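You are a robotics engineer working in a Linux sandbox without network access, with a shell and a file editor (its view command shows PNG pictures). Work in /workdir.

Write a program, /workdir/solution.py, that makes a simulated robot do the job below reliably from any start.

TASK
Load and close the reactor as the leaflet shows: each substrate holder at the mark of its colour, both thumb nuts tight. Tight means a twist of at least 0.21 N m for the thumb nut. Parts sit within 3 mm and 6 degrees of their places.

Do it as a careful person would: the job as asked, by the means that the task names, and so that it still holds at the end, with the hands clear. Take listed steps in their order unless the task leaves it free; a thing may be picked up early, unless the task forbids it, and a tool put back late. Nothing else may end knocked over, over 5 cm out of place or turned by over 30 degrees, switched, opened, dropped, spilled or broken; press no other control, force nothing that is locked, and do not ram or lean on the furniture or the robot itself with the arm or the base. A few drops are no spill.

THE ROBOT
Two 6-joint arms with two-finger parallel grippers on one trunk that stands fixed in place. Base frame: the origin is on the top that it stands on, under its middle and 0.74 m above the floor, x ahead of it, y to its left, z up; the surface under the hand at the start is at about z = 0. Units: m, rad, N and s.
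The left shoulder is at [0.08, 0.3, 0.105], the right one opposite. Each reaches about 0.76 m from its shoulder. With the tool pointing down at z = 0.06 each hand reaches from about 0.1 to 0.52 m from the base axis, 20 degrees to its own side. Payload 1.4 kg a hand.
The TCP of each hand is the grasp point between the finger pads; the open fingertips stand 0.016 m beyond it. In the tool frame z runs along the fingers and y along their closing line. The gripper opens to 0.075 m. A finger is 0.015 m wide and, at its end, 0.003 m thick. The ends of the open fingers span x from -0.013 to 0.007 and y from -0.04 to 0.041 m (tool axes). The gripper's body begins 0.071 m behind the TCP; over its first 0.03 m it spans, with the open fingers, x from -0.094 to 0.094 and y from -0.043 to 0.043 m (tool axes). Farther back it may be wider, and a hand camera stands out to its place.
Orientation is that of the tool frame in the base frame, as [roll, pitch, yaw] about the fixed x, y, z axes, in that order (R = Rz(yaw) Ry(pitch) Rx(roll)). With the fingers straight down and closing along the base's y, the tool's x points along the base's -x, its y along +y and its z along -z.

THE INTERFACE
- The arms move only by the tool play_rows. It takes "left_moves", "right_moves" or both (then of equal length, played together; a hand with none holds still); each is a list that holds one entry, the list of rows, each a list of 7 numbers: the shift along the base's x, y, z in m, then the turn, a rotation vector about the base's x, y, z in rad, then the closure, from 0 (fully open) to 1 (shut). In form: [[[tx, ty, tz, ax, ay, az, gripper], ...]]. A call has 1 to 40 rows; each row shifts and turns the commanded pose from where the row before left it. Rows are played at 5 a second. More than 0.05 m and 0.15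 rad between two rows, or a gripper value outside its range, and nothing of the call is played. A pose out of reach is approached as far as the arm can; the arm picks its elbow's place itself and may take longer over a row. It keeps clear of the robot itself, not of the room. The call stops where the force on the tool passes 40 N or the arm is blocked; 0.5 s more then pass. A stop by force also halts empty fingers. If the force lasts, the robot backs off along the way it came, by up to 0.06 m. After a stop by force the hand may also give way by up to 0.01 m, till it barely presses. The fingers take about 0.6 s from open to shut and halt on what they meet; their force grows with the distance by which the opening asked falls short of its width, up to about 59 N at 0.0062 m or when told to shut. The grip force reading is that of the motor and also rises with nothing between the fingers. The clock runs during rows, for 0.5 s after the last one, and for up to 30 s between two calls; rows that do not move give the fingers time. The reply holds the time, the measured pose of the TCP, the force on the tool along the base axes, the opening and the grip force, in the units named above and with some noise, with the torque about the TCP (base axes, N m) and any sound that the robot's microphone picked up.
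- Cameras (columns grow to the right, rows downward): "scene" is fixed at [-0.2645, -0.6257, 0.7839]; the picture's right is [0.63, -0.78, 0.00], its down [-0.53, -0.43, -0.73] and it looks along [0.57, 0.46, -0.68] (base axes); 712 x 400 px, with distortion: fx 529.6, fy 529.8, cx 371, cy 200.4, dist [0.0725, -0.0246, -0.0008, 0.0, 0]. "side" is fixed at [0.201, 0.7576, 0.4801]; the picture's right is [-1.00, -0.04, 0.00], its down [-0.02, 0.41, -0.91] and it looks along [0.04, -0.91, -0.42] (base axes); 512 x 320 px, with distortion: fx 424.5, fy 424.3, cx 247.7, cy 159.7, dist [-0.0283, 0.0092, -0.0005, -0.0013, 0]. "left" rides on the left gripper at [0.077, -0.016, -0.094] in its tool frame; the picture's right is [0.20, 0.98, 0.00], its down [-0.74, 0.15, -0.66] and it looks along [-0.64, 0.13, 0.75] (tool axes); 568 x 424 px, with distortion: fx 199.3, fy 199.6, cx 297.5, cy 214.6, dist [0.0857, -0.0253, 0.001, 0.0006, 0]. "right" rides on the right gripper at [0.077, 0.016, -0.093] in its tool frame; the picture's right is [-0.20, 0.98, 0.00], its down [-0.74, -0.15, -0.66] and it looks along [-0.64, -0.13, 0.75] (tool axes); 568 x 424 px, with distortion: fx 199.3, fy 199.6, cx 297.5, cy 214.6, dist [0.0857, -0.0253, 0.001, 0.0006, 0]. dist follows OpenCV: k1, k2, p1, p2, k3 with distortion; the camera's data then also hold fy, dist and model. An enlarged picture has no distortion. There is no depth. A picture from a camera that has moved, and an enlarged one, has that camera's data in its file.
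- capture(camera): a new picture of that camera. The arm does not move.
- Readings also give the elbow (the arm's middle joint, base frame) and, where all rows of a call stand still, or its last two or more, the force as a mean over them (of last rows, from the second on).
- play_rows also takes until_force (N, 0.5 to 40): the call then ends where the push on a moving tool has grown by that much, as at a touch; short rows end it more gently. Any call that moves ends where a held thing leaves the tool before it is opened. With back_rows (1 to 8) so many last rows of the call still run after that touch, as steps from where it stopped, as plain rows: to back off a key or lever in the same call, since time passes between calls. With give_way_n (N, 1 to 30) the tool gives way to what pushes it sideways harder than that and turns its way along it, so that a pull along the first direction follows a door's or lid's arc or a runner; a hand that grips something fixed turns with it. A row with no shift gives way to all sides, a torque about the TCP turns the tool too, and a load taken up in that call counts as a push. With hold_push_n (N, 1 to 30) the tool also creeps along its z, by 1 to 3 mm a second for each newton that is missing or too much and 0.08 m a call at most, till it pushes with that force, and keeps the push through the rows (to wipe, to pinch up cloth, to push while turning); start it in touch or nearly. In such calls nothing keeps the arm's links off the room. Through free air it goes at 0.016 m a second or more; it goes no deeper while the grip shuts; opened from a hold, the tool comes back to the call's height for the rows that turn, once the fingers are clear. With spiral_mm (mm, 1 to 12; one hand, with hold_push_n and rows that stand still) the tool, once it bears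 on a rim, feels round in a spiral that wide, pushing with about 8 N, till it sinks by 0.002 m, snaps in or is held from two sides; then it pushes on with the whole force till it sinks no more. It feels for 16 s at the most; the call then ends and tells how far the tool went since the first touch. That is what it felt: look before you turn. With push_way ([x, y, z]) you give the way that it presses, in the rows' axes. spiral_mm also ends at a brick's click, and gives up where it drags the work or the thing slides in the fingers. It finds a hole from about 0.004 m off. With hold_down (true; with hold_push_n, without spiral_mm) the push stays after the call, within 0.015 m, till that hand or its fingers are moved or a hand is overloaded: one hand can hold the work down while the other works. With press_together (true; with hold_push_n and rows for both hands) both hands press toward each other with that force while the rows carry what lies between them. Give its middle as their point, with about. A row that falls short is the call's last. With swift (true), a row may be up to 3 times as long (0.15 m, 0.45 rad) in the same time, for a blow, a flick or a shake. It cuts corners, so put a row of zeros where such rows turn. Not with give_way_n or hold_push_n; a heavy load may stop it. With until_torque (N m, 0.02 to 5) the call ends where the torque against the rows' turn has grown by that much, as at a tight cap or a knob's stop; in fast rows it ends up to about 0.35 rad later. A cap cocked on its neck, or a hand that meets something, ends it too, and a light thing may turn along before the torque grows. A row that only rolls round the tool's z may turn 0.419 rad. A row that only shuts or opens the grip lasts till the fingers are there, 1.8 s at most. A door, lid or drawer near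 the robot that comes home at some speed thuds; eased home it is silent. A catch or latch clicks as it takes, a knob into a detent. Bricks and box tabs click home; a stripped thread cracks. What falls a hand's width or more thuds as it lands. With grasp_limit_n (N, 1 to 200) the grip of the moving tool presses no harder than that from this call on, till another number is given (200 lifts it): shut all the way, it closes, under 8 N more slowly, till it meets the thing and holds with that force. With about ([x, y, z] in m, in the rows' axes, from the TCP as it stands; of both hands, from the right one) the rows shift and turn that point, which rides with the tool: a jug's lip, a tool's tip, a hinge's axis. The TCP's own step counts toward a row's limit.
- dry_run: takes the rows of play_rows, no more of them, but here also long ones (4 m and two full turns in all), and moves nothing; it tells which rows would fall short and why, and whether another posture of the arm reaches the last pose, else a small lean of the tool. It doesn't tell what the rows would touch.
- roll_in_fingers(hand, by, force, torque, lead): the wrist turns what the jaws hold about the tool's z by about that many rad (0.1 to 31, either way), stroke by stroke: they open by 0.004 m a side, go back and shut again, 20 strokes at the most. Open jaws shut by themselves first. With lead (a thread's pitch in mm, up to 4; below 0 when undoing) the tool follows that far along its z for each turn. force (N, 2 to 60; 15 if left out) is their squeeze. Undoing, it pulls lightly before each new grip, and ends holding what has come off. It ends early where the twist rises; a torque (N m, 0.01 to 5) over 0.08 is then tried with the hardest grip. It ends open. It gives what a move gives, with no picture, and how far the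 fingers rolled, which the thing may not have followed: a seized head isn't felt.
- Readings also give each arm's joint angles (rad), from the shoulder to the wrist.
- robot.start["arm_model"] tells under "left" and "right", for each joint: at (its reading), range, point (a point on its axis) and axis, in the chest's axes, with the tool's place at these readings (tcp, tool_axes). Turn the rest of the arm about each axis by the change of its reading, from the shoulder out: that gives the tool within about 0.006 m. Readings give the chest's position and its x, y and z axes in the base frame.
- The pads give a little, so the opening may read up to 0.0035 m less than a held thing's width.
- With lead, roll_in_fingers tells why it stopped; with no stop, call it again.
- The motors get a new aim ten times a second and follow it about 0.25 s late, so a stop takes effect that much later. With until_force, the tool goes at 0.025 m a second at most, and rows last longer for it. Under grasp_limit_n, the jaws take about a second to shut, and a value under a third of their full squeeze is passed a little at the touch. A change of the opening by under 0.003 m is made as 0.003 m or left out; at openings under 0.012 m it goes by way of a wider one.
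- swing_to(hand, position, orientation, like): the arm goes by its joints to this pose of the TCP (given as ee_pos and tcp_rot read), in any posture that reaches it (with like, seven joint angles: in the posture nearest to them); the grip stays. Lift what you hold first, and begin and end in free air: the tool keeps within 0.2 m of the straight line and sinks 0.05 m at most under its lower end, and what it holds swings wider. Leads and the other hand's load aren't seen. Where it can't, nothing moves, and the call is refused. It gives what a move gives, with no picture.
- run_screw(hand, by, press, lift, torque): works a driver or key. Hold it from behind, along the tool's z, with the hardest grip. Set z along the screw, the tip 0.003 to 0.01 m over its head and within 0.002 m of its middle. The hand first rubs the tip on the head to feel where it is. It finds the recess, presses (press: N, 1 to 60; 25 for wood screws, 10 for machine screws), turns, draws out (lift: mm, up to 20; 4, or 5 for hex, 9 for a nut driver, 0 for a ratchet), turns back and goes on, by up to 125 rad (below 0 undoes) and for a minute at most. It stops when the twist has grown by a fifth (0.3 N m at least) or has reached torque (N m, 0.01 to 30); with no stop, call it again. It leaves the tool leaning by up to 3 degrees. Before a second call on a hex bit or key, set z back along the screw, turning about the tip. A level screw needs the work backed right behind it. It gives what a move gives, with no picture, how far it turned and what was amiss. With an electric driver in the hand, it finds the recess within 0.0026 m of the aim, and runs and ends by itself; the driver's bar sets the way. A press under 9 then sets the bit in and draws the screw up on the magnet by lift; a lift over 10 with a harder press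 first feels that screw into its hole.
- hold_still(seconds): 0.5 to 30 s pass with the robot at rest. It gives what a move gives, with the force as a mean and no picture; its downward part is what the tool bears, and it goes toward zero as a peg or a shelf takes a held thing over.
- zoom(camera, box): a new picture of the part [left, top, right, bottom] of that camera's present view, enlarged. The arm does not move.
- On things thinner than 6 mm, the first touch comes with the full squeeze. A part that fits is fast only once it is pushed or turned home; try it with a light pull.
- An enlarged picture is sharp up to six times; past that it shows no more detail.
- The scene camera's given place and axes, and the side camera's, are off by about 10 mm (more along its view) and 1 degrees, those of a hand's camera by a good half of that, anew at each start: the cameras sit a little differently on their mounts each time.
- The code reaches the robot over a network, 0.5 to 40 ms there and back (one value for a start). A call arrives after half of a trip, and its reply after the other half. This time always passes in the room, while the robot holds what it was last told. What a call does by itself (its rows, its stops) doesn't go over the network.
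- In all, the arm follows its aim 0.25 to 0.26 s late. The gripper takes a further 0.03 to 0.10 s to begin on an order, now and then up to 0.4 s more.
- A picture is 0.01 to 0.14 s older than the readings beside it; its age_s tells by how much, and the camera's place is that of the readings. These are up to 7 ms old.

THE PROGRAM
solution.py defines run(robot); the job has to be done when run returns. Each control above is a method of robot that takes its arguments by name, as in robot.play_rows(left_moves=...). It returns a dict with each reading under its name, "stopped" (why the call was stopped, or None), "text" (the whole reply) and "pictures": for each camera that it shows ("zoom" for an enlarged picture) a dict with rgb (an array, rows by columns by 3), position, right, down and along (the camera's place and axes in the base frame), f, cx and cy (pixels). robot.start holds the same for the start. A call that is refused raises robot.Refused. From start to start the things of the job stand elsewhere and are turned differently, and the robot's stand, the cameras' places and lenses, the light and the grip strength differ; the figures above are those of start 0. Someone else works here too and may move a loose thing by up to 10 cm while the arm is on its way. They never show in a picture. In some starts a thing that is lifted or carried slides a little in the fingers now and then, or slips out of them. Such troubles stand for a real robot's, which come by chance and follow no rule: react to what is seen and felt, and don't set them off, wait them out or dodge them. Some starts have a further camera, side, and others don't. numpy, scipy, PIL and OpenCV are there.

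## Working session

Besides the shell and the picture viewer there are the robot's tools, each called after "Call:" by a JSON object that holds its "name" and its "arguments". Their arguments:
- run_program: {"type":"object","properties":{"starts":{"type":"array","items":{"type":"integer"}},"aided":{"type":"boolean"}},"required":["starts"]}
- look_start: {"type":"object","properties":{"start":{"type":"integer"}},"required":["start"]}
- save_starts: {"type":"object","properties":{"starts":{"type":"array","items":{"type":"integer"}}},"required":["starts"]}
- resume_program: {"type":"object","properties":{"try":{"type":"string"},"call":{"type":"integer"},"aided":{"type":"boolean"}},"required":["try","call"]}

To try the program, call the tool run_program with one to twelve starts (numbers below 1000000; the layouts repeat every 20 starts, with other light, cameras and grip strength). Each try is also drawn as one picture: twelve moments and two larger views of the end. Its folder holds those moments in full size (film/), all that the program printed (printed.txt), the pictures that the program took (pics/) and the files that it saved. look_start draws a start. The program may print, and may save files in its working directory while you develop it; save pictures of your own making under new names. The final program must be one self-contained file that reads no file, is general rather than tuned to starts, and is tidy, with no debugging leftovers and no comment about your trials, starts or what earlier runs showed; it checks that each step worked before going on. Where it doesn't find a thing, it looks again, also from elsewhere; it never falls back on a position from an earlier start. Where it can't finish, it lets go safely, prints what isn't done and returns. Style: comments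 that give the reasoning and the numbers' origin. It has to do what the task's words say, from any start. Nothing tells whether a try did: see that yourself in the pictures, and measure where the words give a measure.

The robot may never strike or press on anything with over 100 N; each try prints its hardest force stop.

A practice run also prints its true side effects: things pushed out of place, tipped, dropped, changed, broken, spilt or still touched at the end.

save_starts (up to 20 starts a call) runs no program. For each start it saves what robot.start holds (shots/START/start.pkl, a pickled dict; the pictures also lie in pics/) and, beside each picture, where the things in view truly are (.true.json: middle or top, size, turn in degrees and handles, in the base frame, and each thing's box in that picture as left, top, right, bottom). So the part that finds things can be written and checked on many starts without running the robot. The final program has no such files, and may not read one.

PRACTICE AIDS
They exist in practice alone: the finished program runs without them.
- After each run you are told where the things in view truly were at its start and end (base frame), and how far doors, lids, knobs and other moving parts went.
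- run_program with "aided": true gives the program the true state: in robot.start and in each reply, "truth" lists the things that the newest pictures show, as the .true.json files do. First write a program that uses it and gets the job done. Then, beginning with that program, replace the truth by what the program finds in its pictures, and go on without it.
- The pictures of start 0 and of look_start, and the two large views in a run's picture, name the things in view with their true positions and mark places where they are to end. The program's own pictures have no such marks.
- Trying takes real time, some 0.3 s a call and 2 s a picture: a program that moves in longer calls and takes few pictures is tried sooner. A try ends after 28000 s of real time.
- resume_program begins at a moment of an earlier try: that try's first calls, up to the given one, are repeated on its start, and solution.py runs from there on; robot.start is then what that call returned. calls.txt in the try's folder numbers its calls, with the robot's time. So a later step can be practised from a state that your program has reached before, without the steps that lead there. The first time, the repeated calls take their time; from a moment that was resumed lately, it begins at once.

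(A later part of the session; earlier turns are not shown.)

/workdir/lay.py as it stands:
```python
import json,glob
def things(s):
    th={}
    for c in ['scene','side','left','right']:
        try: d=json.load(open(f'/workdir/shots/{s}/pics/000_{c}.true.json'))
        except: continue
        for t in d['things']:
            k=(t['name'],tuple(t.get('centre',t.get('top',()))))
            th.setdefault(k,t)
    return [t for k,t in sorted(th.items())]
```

View /workdir/pics/lay.png

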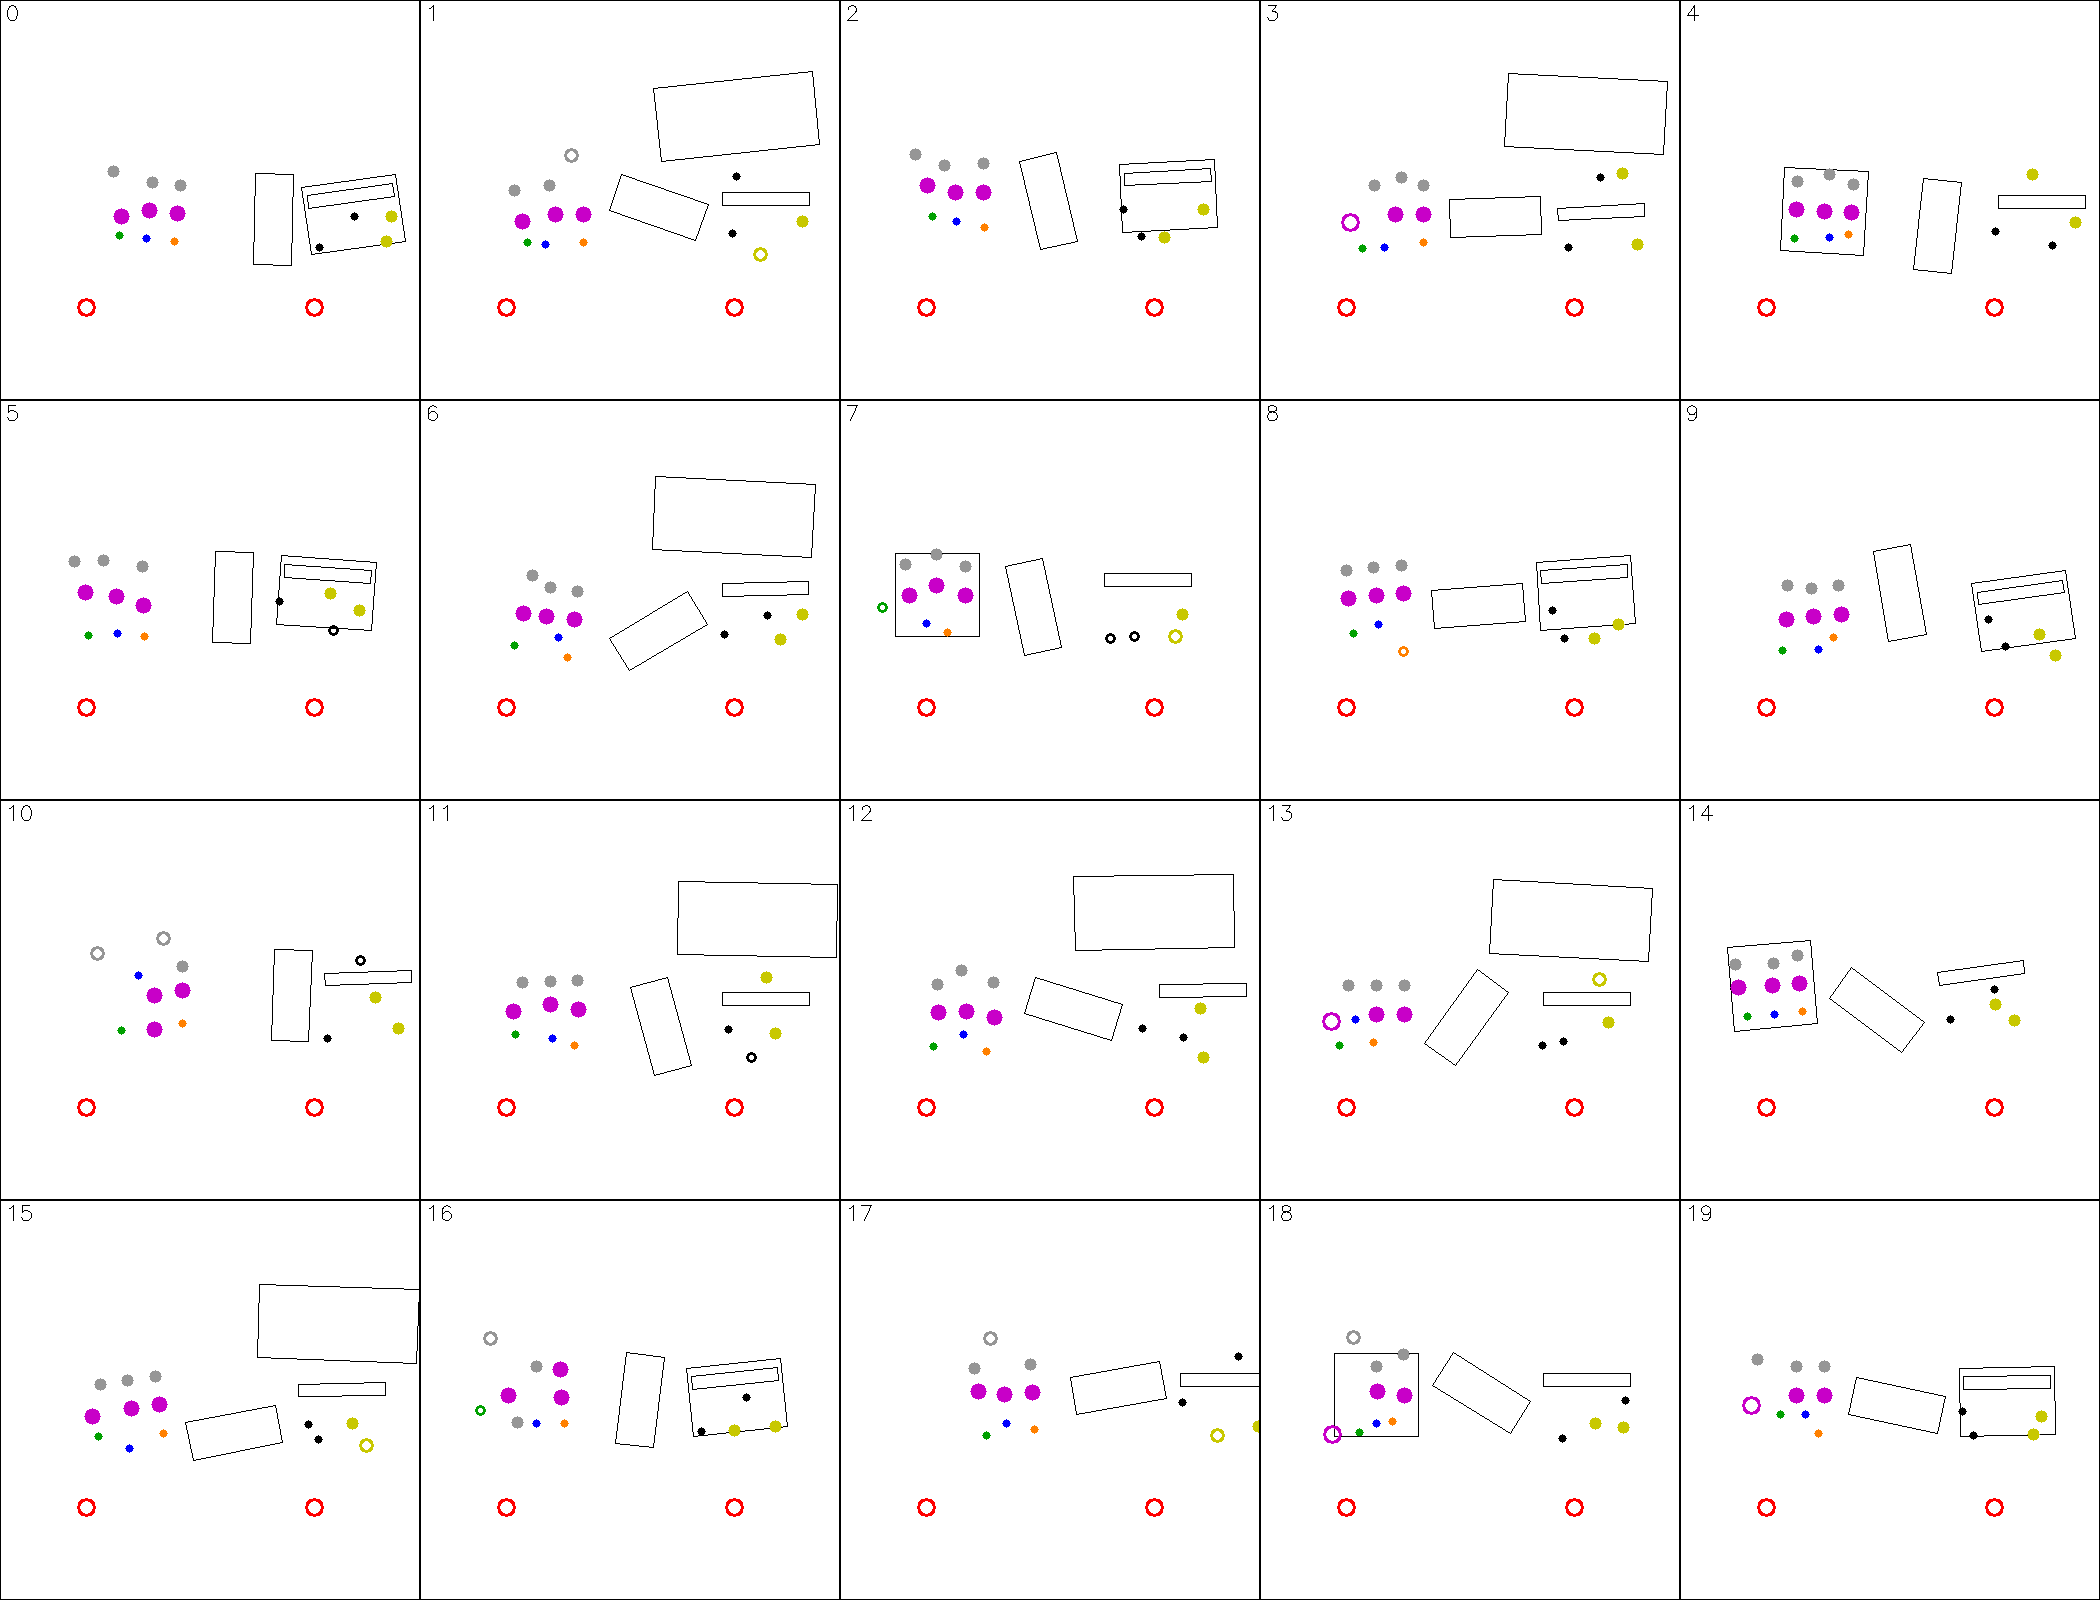

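```bash
cd /workdir; cat > solution.py <<'E'
import numpy as np, pickle
def run(robot):
    print(robot.start.keys())
    print(robot.start.get('truth'))
    r=robot.play_rows(right_moves=[[[-0.01,0.04,0.02,0,0,0,0]]*6], left_moves=[[[-0.01,0.0,0.02,0,0,0,0]]*6])
    print({k:v for k,v in r.items() if k not in('pictures','truth')}, list(r['pictures']))
    for box in ([450,60,712,310],[490,60,600,190],[540,90,660,190],[610,110,712,220],[450,130,560,230],[500,150,610,260],[570,170,700,300],[330,190,450,290],[400,240,580,385],[215,110,360,225]):
        z=robot.zoom(camera='scene',box=box)
        print(z['text'],{k:(v if k!='rgb' else v.shape) for k,v in z['pictures']['zoom'].items()})
    z=robot.zoom(camera='side',box=[175,120,285,195])
    z=robot.zoom(camera='side',box=[180,195,270,300])
    z=robot.capture(camera='right')
    print(z.keys(), z['text'])
    print(robot.dry_run(right_moves=[[[0.3,0.04,0.02,0,0,0,0]]]))
E
```

```text
(no output)
```

Call:
{"name": "run_program", "arguments": {"starts": [0], "aided": true}}

```text
start 0: the program ran to its end; ended at 1 s after 15 calls; force stops 0; side effects: none; picture: runs/002_start0/film.png
truly, at the start (base frame, m): reactor block middle [0.291, -0.193, 0.058], turned 179.0 degrees; white liner middle [0.416, 0.227, 0.034], turned 11.0 degrees; blue substrate holder middle [0.24, 0.14, 0.038], turned -96.0 degrees; liner lid middle [0.298, 0.206, 0.021], turned -179.0 degrees; white liner middle [0.389, 0.124, 0.034], turned -96.0 degrees; orange substrate holder middle [0.232, 0.068, 0.038], turned -96.0 degrees; liner lid middle [0.315, 0.132, 0.021], turned -96.0 degrees; white liner middle [0.381, 0.051, 0.034], turned -96.0 degrees; green substrate holder middle [0.248, 0.213, 0.038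], turned -96.0 degrees; liner lid middle [0.306, 0.06, 0.021], turned -96.0 degrees; clamp bar middle [0.353, -0.397, 0.024], turned -82.0 degrees; disc spring pack middle [0.218, -0.315, 0.014], turned -123.0 degrees; disc spring pack middle [0.3, -0.407, 0.014], turned -101.0 degrees; thumb nut middle [0.232, -0.491, 0.017], turned -163.0 degrees; thumb nut middle [0.3, -0.505, 0.017], turned -16.0 degrees; clamp board middle [0.304, -0.404, 0.01], turned -82.0 degrees
truly, at the end (base frame, m): reactor block middle [0.291, -0.193, 0.058], turned 179.0 degrees; white liner middle [0.416, 0.227, 0.034], turned 11.0 degrees; blue substrate holder middle [0.24, 0.14, 0.038], turned -96.0 degrees; liner lid middle [0.298, 0.206, 0.021], turned -179.0 degrees; white liner middle [0.389, 0.124, 0.034], turned -96.0 degrees; orange substrate holder middle [0.232, 0.068, 0.038], turned -96.0 degrees; liner lid middle [0.315, 0.132, 0.021], turned -96.0 degrees; white liner middle [0.381, 0.051, 0.034], turned -96.0 degrees; green substrate holder middle [0.248, 0.213, 0.038], turned -96.0 degrees; liner lid middle [0.306, 0.06, 0.021], turned -96.0 degrees; clamp bar middle [0.353, -0.397, 0.024], turned -82.0 degrees; disc spring pack middle [0.218, -0.315, 0.014], turned -123.0 degrees; disc spring pack middle [0.3, -0.407, 0.014], turned -101.0 degrees; thumb nut middle [0.232, -0.491, 0.017], turned -163.0 degrees; thumb nut middle [0.3, -0.505, 0.017], turned -16.0 degrees; blue t-shirt middle [0.237, 0.423, 0.044], its own corners (two of the hem, then the upper outer ends) [[0.143, 0.414, 0.003], [0.247, 0.441, 0.002], [0.156, 0.294, 0.012], [0.168, 0.482, 0.001]], the middle of its top edge [0.347, 0.39, 0.005], 12% lying open
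: [0.291, -0.193, 0.058], 'size': [0.24, 0.1, 0.116], 'yaw': 179.0, 'tilt': 0, 'foot_top_z': [0.0, 0.116]}, {'name': 'white liner', 'centre': [0.416, 0.227, 0.034], 'size': [0.036, 0.036, 0.052], 'yaw': 11.0, 'tilt': 0, 'foot_top_z': [0.008, 0.06]}, {'name': 'blue substrate holder', 'centre': [0.24, 0.14, 0.038], 'size': [0.026, 0.026, 0.06], 'yaw': -96.0, 'tilt': 0, 'foot_top_z': [0.008, 0.068]}, {'name': 'liner lid', 'centre': [0.298, 0.206, 0.021], 'size': [0.044, 0.044, 0.025], 'yaw': -179.0, 'tilt': 0, 'foot_top_z': [0.008, 0.033]}, {'name': 'white liner', 'centre': [0.389, 0.124, 0.034], 'size': [0.036, 0.036, 0.052], 'yaw': -96.0, 'tilt': 0, 'foot_top_z': [0.008, 0.06]}, {'name': 'orange substrate holder', 'centre': [0.232, 0.068, 0.038], 'size': [0.026, 0.026, 0.06], 'yaw': -96.0, 'tilt': 0, 'foot_top_z': [0.008, 0.068]}, {'name': 'liner lid', 'centre': [0.315, 0.132, 0.021], 'size': [0.044, 0.044, 0.025], 'yaw': -96.0, 'tilt': 0, 'foot_top_z': [0.008, 0.033]}, {'name': 'white liner', 'centre': [0.381, 0.051, 0.034], 'size': [0.036, 0.036, 0.052], 'yaw': -96.0, 'tilt': 0, 'foot_top_z': [0.008, 0.06]}, {'name': 'green substrate holder', 'centre': [0.248, 0.213, 0.038], 'size': [0.026, 0.026, 0.06], 'yaw': -96.0, 'tilt': 0, 'foot_top_z': [0.008, 0.068]}, {'name': 'liner lid', 'centre': [0.306, 0.06, 0.021], 'size': [0.044, 0.044, 0.025], 'yaw': -96.0, 'tilt': 0, 'foot_top_z': [0.008, 0.033]}, {'name': 'clamp bar', 'centre': [0.353, -0.397, 0.024], 'size': [0.228, 0.034, 0.007], 'yaw': -82.0, 'tilt': 0, 'foot_top_z': [0.02, 0.027]}, {'name': 'disc spring pack', 'centre': [0.218, -0.315, 0.014], 'size': [0.022, 0.022, 0.012], 'yaw': -123.0, 'tilt': 0, 'foot_top_z': [0.008, 0.02]}, {'name': 'disc spring pack', 'centre': [0.3, -0.407, 0.014], 'size': [0.022, 0.022, 0.012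], 'yaw': -101.0, 'tilt': 0, 'foot_top_z': [0.008, 0.02]}, {'name': 'thumb nut', 'centre': [0.232, -0.491, 0.017], 'size': [0.032, 0.032, 0.017], 'yaw': -163.0, 'tilt': 0, 'foot_top_z': [0.008, 0.025]}, {'name': 'thumb nut', 'centre': [0.3, -0.505, 0.017], 'size': [0.032, 0.032, 0.017], 'yaw': -16.0, 'tilt': 0, 'foot_top_z': [0.008, 0.025]}, {'name': 'blue t-shirt', 'centre': [0.237, 0.423, 0.044], 'corners': [[0.172, 0.275, 0.007], [0.321, 0.322, 0.002], [0.3, 0.498, 0.061], [0.146, 0.494, 0.003]], 'top_z': 0.144, 'own_corners': [[0.143, 0.414, 0.003], [0.247, 0.441, 0.002], [0.156, 0.294, 0.012], [0.168, 0.482, 0.001]], 'lies_open': 0.12, 'neck': [0.347, 0.39, 0.005]}], 'pictures': {}}
```

```bash
cd /workdir; ls runs runs/002_start0 runs/002_start0/*/; cut -c1-900 runs/002_start0/printed.txt | grep -v "^left_\|^right_\|^chest" | head -30 | cut -c1-700; cat runs/002_start0/calls.txt | cut -c1-200
```

```text
runs:
002_start0

runs/002_start0:
calls.txt
film
film.png
pics
printed.txt
solution.py

runs/002_start0/film/:
00_0s.png
01_0s.png
02_0s.png
03_0s.png
04_0s.png
05_0s.png
06_1s.png
07_1s.png
08_1s.png
09_1s.png
10_1s.png
11_1s.png

runs/002_start0/pics/:
000_left.json
000_left.png
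000_right.json
000_right.png
000_scene.json
000_scene.png
000_side.json
000_side.png
002_zoom.json
002_zoom.png
003_zoom.json
003_zoom.png
004_zoom.json
004_zoom.png
005_zoom.json
005_zoom.png
006_zoom.json
006_zoom.png
007_zoom.json
007_zoom.png
008_zoom.json
008_zoom.png
009_zoom.json
009_zoom.png
010_zoom.json
010_zoom.png
011_zoom.json
011_zoom.png
012_zoom.json
012_zoom.png
013_zoom.json
013_zoom.png
014_right.json
014_right.png
dict_keys(['stopped', 'text', 'time', 'left_ee_pos', 'left_tcp_rot', 'left_contact_force', 'left_moment', 'left_width', 'left_finger_force', 'left_joint angles', 'left_elbow', 'right_ee_pos', 'right_tcp_rot', 'right_contact_force', 'right_moment', 'right_width', 'right_finger_force', 'right_joint angles', 'right_elbow', 'chest position', 'chest axes', 'truth', 'pictures', 'arm_model'])
[{'name': 'reactor block', 'centre': [0.291, -0.193, 0.058], 'size': [0.24, 0.1, 0.116], 'yaw': 179.0, 'tilt': 0, 'foot_top_z': [0.0, 0.116]}, {'name': 'white liner', 'centre': [0.416, 0.227, 0.034], 'size': [0.036, 0.036, 0.052], 'yaw': 11.0, 'tilt': 0, 'foot_top_z': [0.008, 0.06]}, {'name': 'blue substrate holder', 'centre': [0.24, 0.14, 0.038], 'size': [0.026, 0.026, 0.06], 'yaw': -96.0, 'tilt': 0, 'foot_top_z': [0.008, 0.068]}, {'name': 'liner lid', 'centre': [0.298, 0.206, 0.021], 'size': [0.044, 0.044, 0.025], 'yaw': -179.0, 'tilt': 0, 'foot_top_z': [0.008, 0.033]}, {'name': 'white liner', 'centre': [0.389, 0.124, 0.034], 'size': [0.036, 0.036, 0.052], 'yaw': -96.0, 'tilt': 0, 'foot_to
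{'stopped': None, 'text': "time: 1.0\nleft_ee_pos: [0.3762, 0.295, 0.1524]\nleft_tcp_rot: [-3.129, -0.032, 3.142]\nleft_contact_force: [0.2, -0.5, -1.9]\nleft_moment: [-0.01, -0.06, 0.0]\nleft_width: 0.075\nleft_finger_force: 0.1\nleft_joint angles: [0.009, 0.384, 0.0, 1.262, 1.527, 1.559, 0.009]\nleft_elbow: [0.1788, 0.2989, 0.3501]\nright_ee_pos: [0.3818, -0.225, 0.1465]\nright_tcp_rot: [3.132, -0.03, 3.141]\nright_contact_force: [1.4, -1.0, -0.8]\nright_moment: [0.01, -0.04, 0.04]\nright_width: 0.075\nright_finger_force: 0.1\nright_joint angles: [0.195, 0.435, 0.0, 1.213, 1.522, 1.557, 0.195]\nright_elbow: [0.1891, -0.274, 0.3451]\nright hand out of reach, approached as far as the arm can
1.60 times; it has an f, cx and cy of its own {'position': array([-0.2645, -0.6257,  0.7839]), 'right': array([ 0.631 , -0.7758,  0.    ]), 'down': array([-0.5304, -0.4314, -0.7298]), 'along': array([ 0.5662,  0.4605, -0.6837]), 'f': 847.7, 'cx': 129.7, 'cy': 223.0, 'age_s': 0.049, 'rgb': (398, 712, 3)}
3.08 times; it has an f, cx and cy of its own {'position': array([-0.2645, -0.6257,  0.7839]), 'right': array([ 0.631 , -0.7758,  0.    ]), 'down': array([-0.5304, -0.4314, -0.7298]), 'along': array([ 0.5662,  0.4605, -0.6837]), 'f': 1633.4, 'cx': -174.8, 'cy': 428.9, 'age_s': 0.026, 'rgb': (398, 712, 3)}
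4.01 times; it has an f, cx and cy of its own {'position': array([-0.2645, -0.6257,  0.7839]), 'right': array([ 0.631 , -0.7758,  0.    ]), 'down': array([-0.5304, -0.4314, -0.7298]), 'along': array([ 0.5662,  0.4605, -0.6837]), 'f': 2124.8, 'cx': -548.8, 'cy': 438.0, 'age_s': 0.026, 'rgb': (398, 712, 3)}
3.67 times; it has an f, cx and cy of its own {'position': array([-0.2645, -0.6257,  0.7839]), 'right': array([ 0.631 , -0.7758,  0.    ]), 'down': array([-0.5304, -0.4314, -0.7298]), 'along': array([ 0.5662,  0.4605, -0.6837]), 'f': 1944.8, 'cx': -623.7, 'cy': 326.3, 'age_s': 0.036, 'rgb': (398, 712, 3)}
3.99 times; it has an f, cx and cy of its own {'position': array([-0.2645, -0.6257,  0.7839]), 'right': array([ 0.631 , -0.7758,  0.    ]), 'down': array([-0.5304, -0.4314, -0.7298]), 'along': array([ 0.5662,  0.4605, -0.6837]), 'f': 2112.5, 'cx': -174.8, 'cy': 279.6, 'age_s': 0.022, 'rgb': (398, 712, 3)}
3.63 times; it has an f, cx and cy of its own {'position': array([-0.2645, -0.6257,  0.7839]), 'right': array([ 0.631 , -0.7758,  0.    ]), 'down': array([-0.5304, -0.4314, -0.7298]), 'along': array([ 0.5662,  0.4605, -0.6837]), 'f': 1924.3, 'cx': -305.8, 'cy': 182.1, 'age_s': 0.032, 'rgb': (398, 712, 3)}
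3.09 times; it has an f, cx and cy of its own {'position': array([-0.2645, -0.6257,  0.7839]), 'right': array([ 0.631 , -0.7758,  0.    ]), 'down': array([-0.5304, -0.4314, -0.7298]), 'along': array([ 0.5662,  0.4605, -0.6837]), 'f': 1638.6, 'cx': -413.5, 'cy': 92.9, 'age_s': 0.019, 'rgb': (398, 712, 3)}
3.99 times; it has an f, cx and cy of its own {'position': array([-0.2645, -0.6257,  0.7839]), 'right': array([ 0.631 , -0.7758,  0.    ]), 'down': array([-0.5304, -0.4314, -0.7298]), 'along': array([ 0.5662,  0.4605, -0.6837]), 'f': 2110.8, 'cx': 280.3, 'cy': 41.4, 'age_s': 0.029, 'rgb': (398, 712, 3)}
2.76 times; it has an f, cx and cy of its own {'position': array([-0.2645, -0.6257,  0.7839]), 'right': array([ 0.631 , -0.7758,  0.    ]), 'down': array([-0.5304, -0.4314, -0.7298]), 'along': array([ 0.5662,  0.4605, -0.6837]), 'f': 1464.1, 'cx': 30.4, 'cy': -108.6, 'age_s': 0.039, 'rgb': (398, 712, 3)}
3.47 times; it has an f, cx and cy of its own {'position': array([-0.2645, -0.6257,  0.7839]), 'right': array([ 0.631 , -0.7758,  0.    ]), 'down': array([-0.5304, -0.4314, -0.7298]), 'along': array([ 0.5662,  0.4605, -0.6837]), 'f': 1836.4, 'cx': 643.8, 'cy': 312.4, 'age_s': 0.049, 'rgb': (398, 712, 3)}
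dict_keys(['stopped', 'text', 'taken', 'truth', 'pictures']) taken
{'stopped': None, 'text': 'right hand would fall short: row 1 (row 1: joint 4 at its end (1 is at the shoulder); short by 0.299 m and 0.0 rad; no clear posture reaches the last pose from here)', 'right hand would fall short': 'row 1 (row 1: joint 4 at its end (1 is at the shoulder); short by 0.299 m and 0.0 rad; no clear posture reaches the last pose from here)', 'truth': [{'name': 'reactor block', 'centre': [0.291, -0.193, 0.058], 'size': [0.24, 0.1, 0.116], 'yaw': 179.0, 'tilt': 0, 'foot_top_z': [0.0, 0.116]}, {'name': 'white liner', 'centre': [0.416, 0.227, 0.034], 'size': [0.036, 0.036, 0.052], 'yaw': 11.0, 'tilt': 0, 'foot_top_z': [0.008, 0.06]}, {'name': 'blue substrate holder', 'centr
1 1.0 s play_rows
2 1.0 s zoom
3 1.0 s zoom
4 1.0 s zoom
5 1.0 s zoom
6 1.0 s zoom
7 1.0 s zoom
8 1.0 s zoom
9 1.0 s zoom
10 1.1 s zoom
11 1.1 s zoom
12 1.1 s zoom
13 1.1 s zoom
14 1.1 s capture
15 1.1 s dry_run
```

```bash
cd /workdir; cat > mont.py <<'E'
import sys
from PIL import Image
def mont(files,out,cols=2,scale=1.0):
    ims=[Image.open(f).convert('RGB') if isinstance(f,str) else Image.fromarray(f) for f in files]
    w=int(max(i.width for i in ims)*scale);h=int(max(i.height for i in ims)*scale)
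    rows=(len(ims)+cols-1)//cols
    W=Image.new('RGB',(w*cols,h*rows))
    for k,i in enumerate(ims):
        if scale!=1: i=i.resize((int(i.width*scale),int(i.height*scale)),Image.LANCZOS)
        W.paste(i,(w*(k%cols),h*(k//cols)))
    W.save(out)
if __name__=='__main__':
    mont(sys.argv[3:],'/workdir/pics/m.png',int(sys.argv[1]),float(sys.argv[2]))
E
cd runs/002_start0/pics; python3 /workdir/mont.py 2 1 002_zoom.png 004_zoom.png 005_zoom.png 006_zoom.png 007_zoom.png 008_zoom.png 012_zoom.png 013_zoom.png
```

```text
(no output)
```

View /workdir/pics/m.png

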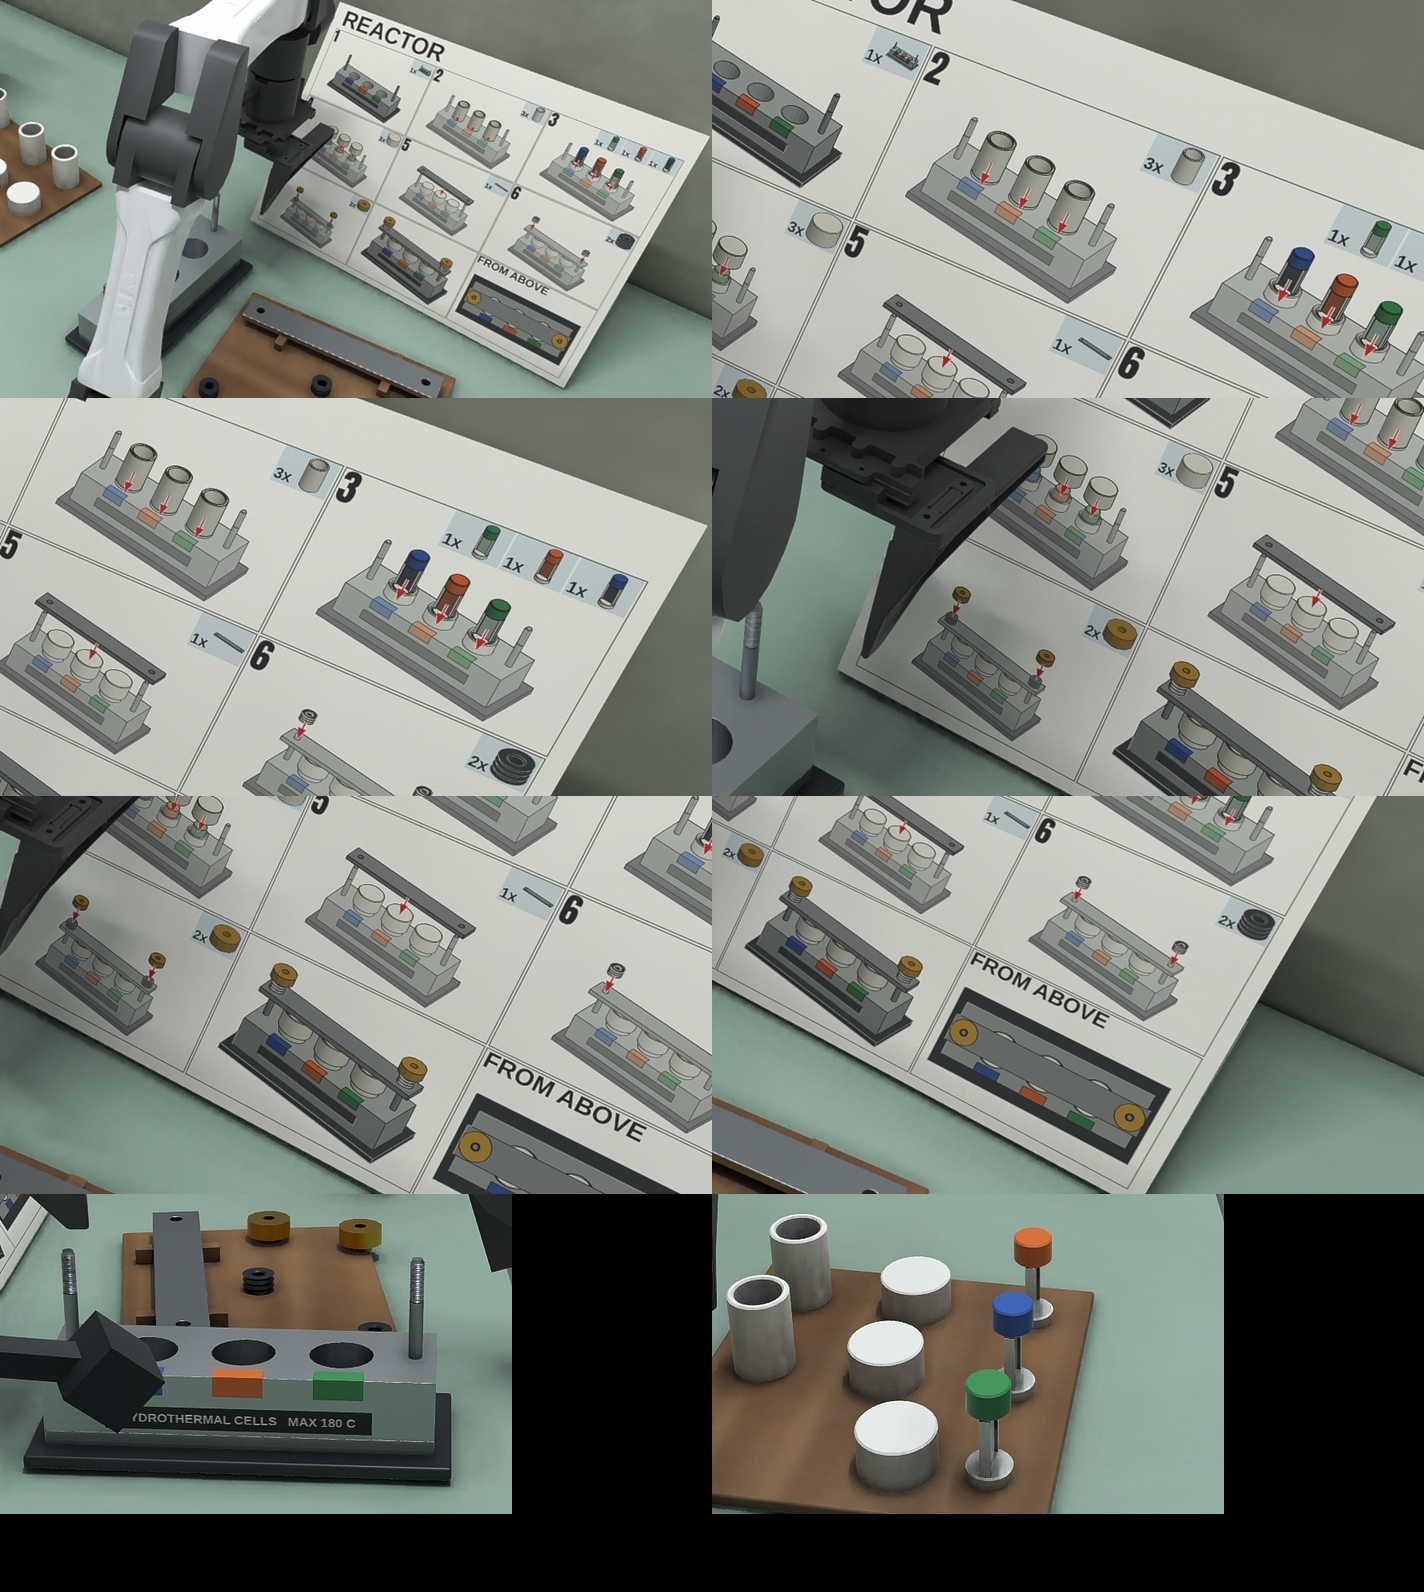

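```bash
cd /workdir
mkdir -p dev; cat > dev/kin.py <<'E'
import numpy as np
from scipy.spatial.transform import Rotation as Rot
def rv(v): return Rot.from_rotvec(v).as_matrix()
def logr(R): return Rot.from_matrix(R).as_rotvec()
def pose(R,p):
    T=np.eye(4);T[:3,:3]=R;T[:3,3]=p;return T
J=[0,1,3,4,5,6]
class Kin:
    def __init__(s,start,hand):
        m=start['arm_model'][hand]
        C=np.array(start['chest axes']).T;c=np.array(start['chest position'])
        s.q0=np.array(m['at'])[J];s.lim=np.array(m['range'])[J]
        s.pt=np.array(m['point'])[J]@C.T+c;s.ax=np.array(m['axis'])[J]@C.T
        s.ax/=np.linalg.norm(s.ax,axis=1)[:,None]
        R=Rot.from_matrix(C@np.array(m['tool_axes']).T).as_matrix()
        s.T0=pose(R,C@np.array(m['tcp'])+c)
    def fk(s,q,jac=False):
        T=np.eye(4);A=[];P=[]
        for i in range(6):
            A.append(T[:3,:3]@s.ax[i]);P.append(T[:3,:3]@s.pt[i]+T[:3,3])
            R=rv(s.ax[i]*(q[i]-s.q0[i]));T=T@pose(R,s.pt[i]-R@s.pt[i])
        T=T@s.T0
        if not jac: return T
        A=np.array(A);P=np.array(P)
        return T,np.vstack([np.cross(A,T[:3,3]-P).T,A.T])
    def ik(s,T,q=None):
        q=(s.q0 if q is None else q).copy()
        for _ in range(60):
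            F,Jm=s.fk(q,True)
            e=np.r_[T[:3,3]-F[:3,3],logr(T[:3,:3]@F[:3,:3].T)]
            if np.abs(e).max()<1e-7: return q
            d=np.linalg.solve(Jm.T@Jm+1e-6*np.eye(6),Jm.T@e)
            q+=d*min(1,0.4/np.abs(d).max())
        return None
def readT(r,h): return pose(Rot.from_euler('xyz',r[h+'_tcp_rot']).as_matrix(),r[h+'_ee_pos'])
DOWN=np.diag([-1.,1,-1])
def tool(yaw,lean): return rv([0,0,yaw])@rv([0,-lean,0])@DOWN
E
cat > dev/log.py <<'E'
import pickle,time
class Log:
    def __init__(s,robot):
        s._r=robot;s.start=robot.start;s.Refused=robot.Refused;s._f=open('log.pkl','wb');s._n=0
        s._put('start',{},robot.start)
    def _put(s,name,kw,r):
        d=dict(r);d['pictures']={c:{k:v for k,v in p.items() if k!='rgb'} for c,p in r.get('pictures',{}).items()}
        pickle.dump((s._n,name,kw,d,time.time()),s._f);s._f.flush();s._n+=1
    def __getattr__(s,name):
        def f(**kw):
            r=getattr(s._r,name)(**kw);s._put(name,kw,r);return r
        return f
def loadlog(d):
    out=[]
    with open(d+'/log.pkl','rb') as f:
        while True:
            try: out.append(pickle.load(f))
            except EOFError: return out
E
cat > dev/e1.py <<'E'
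def run(robot):
    robot=Log(robot)
    def mv(rows): return robot.play_rows(left_moves=[rows])
    Z=[0]*7
    for i in range(3): mv([Z])
    mv([[-0.01,0,0,0,0,0,0]]*1)
    for ax in range(3):
        for sg in (1,-1,1):
            for i in range(8 if sg>0 else 16):
                r=list(Z);r[ax]=0.001*sg;mv([r])
    for ax in range(3,6):
        for sg in (1,-1,1):
            for i in range(5 if sg>0 else 10):
                r=list(Z);r[ax]=0.01*sg;mv([r])
    mv([[0,-0.02,0,0,0,0,0]]*5);mv([Z]);mv([Z]*5)
    mv([[0,0.02,0,0,0,0,0]]*5);mv([Z]);mv([Z]*5)
    robot.hold_still(seconds=3)
    mv([[0.02,0,0,0,-0.1,0,0]]*5);mv([Z]);mv([Z]*5)
    mv([[0.0,0,0.02,0,0,0,0]]*5);mv([Z]);mv([Z]*5)
    mv([[0.0,0,-0.02,0,0,0,0]]*5);mv([Z]);mv([Z]*5)
    for g in (0,.25,.5,.75,1):
        mv([[0,0,0,0,0,0,g]]);robot.capture(camera='left');robot.zoom(camera='left',box=[200,140,400,290])
E
cat dev/kin.py dev/log.py dev/e1.py > solution.py
```

```text
(no output)
```

Call:
{"name": "run_program", "arguments": {"starts": [0], "aided": true}}

```text
start 0: the program ran to its end; ended at 141 s after 191 calls; force stops 0; side effects: none; picture: runs/003_start0/film.png
truly, at the start (base frame, m): reactor block middle [0.291, -0.193, 0.058], turned 179.0 degrees; white liner middle [0.416, 0.227, 0.034], turned 11.0 degrees; blue substrate holder middle [0.24, 0.14, 0.038], turned -96.0 degrees; liner lid middle [0.298, 0.206, 0.021], turned -179.0 degrees; white liner middle [0.389, 0.124, 0.034], turned -96.0 degrees; orange substrate holder middle [0.232, 0.068, 0.038], turned -96.0 degrees; liner lid middle [0.315, 0.132, 0.021], turned -96.0 degrees; white liner middle [0.381, 0.051, 0.034], turned -96.0 degrees; green substrate holder middle [0.248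, 0.213, 0.038], turned -96.0 degrees; liner lid middle [0.306, 0.06, 0.021], turned -96.0 degrees; clamp bar middle [0.353, -0.397, 0.024], turned -82.0 degrees; disc spring pack middle [0.218, -0.315, 0.014], turned -123.0 degrees; disc spring pack middle [0.3, -0.407, 0.014], turned -101.0 degrees; thumb nut middle [0.232, -0.491, 0.017], turned -163.0 degrees; thumb nut middle [0.3, -0.505, 0.017], turned -16.0 degrees; clamp board middle [0.304, -0.404, 0.01], turned -82.0 degrees
truly, at the end (base frame, m): reactor block middle [0.291, -0.193, 0.058], turned 179.0 degrees; white liner middle [0.416, 0.227, 0.034], turned 11.0 degrees; blue substrate holder middle [0.24, 0.14, 0.038], turned -96.0 degrees; liner lid middle [0.298, 0.206, 0.021], turned -179.0 degrees; white liner middle [0.389, 0.124, 0.034], turned -96.0 degrees; orange substrate holder middle [0.232, 0.068, 0.038], turned -96.0 degrees; liner lid middle [0.315, 0.132, 0.021], turned -96.0 degrees; white liner middle [0.381, 0.051, 0.034], turned -96.0 degrees; green substrate holder middle [0.248, 0.213, 0.038], turned -96.0 degrees; liner lid middle [0.306, 0.06, 0.021], turned -96.0 degrees; clamp bar middle [0.353, -0.397, 0.024], turned -82.0 degrees; disc spring pack middle [0.218, -0.315, 0.014], turned -123.0 degrees; disc spring pack middle [0.3, -0.407, 0.014], turned -101.0 degrees; thumb nut middle [0.232, -0.491, 0.017], turned -163.0 degrees; thumb nut middle [0.3, -0.505, 0.017], turned -16.0 degrees; clamp board middle [0.304, -0.404, 0.01], turned -82.0 degrees
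```

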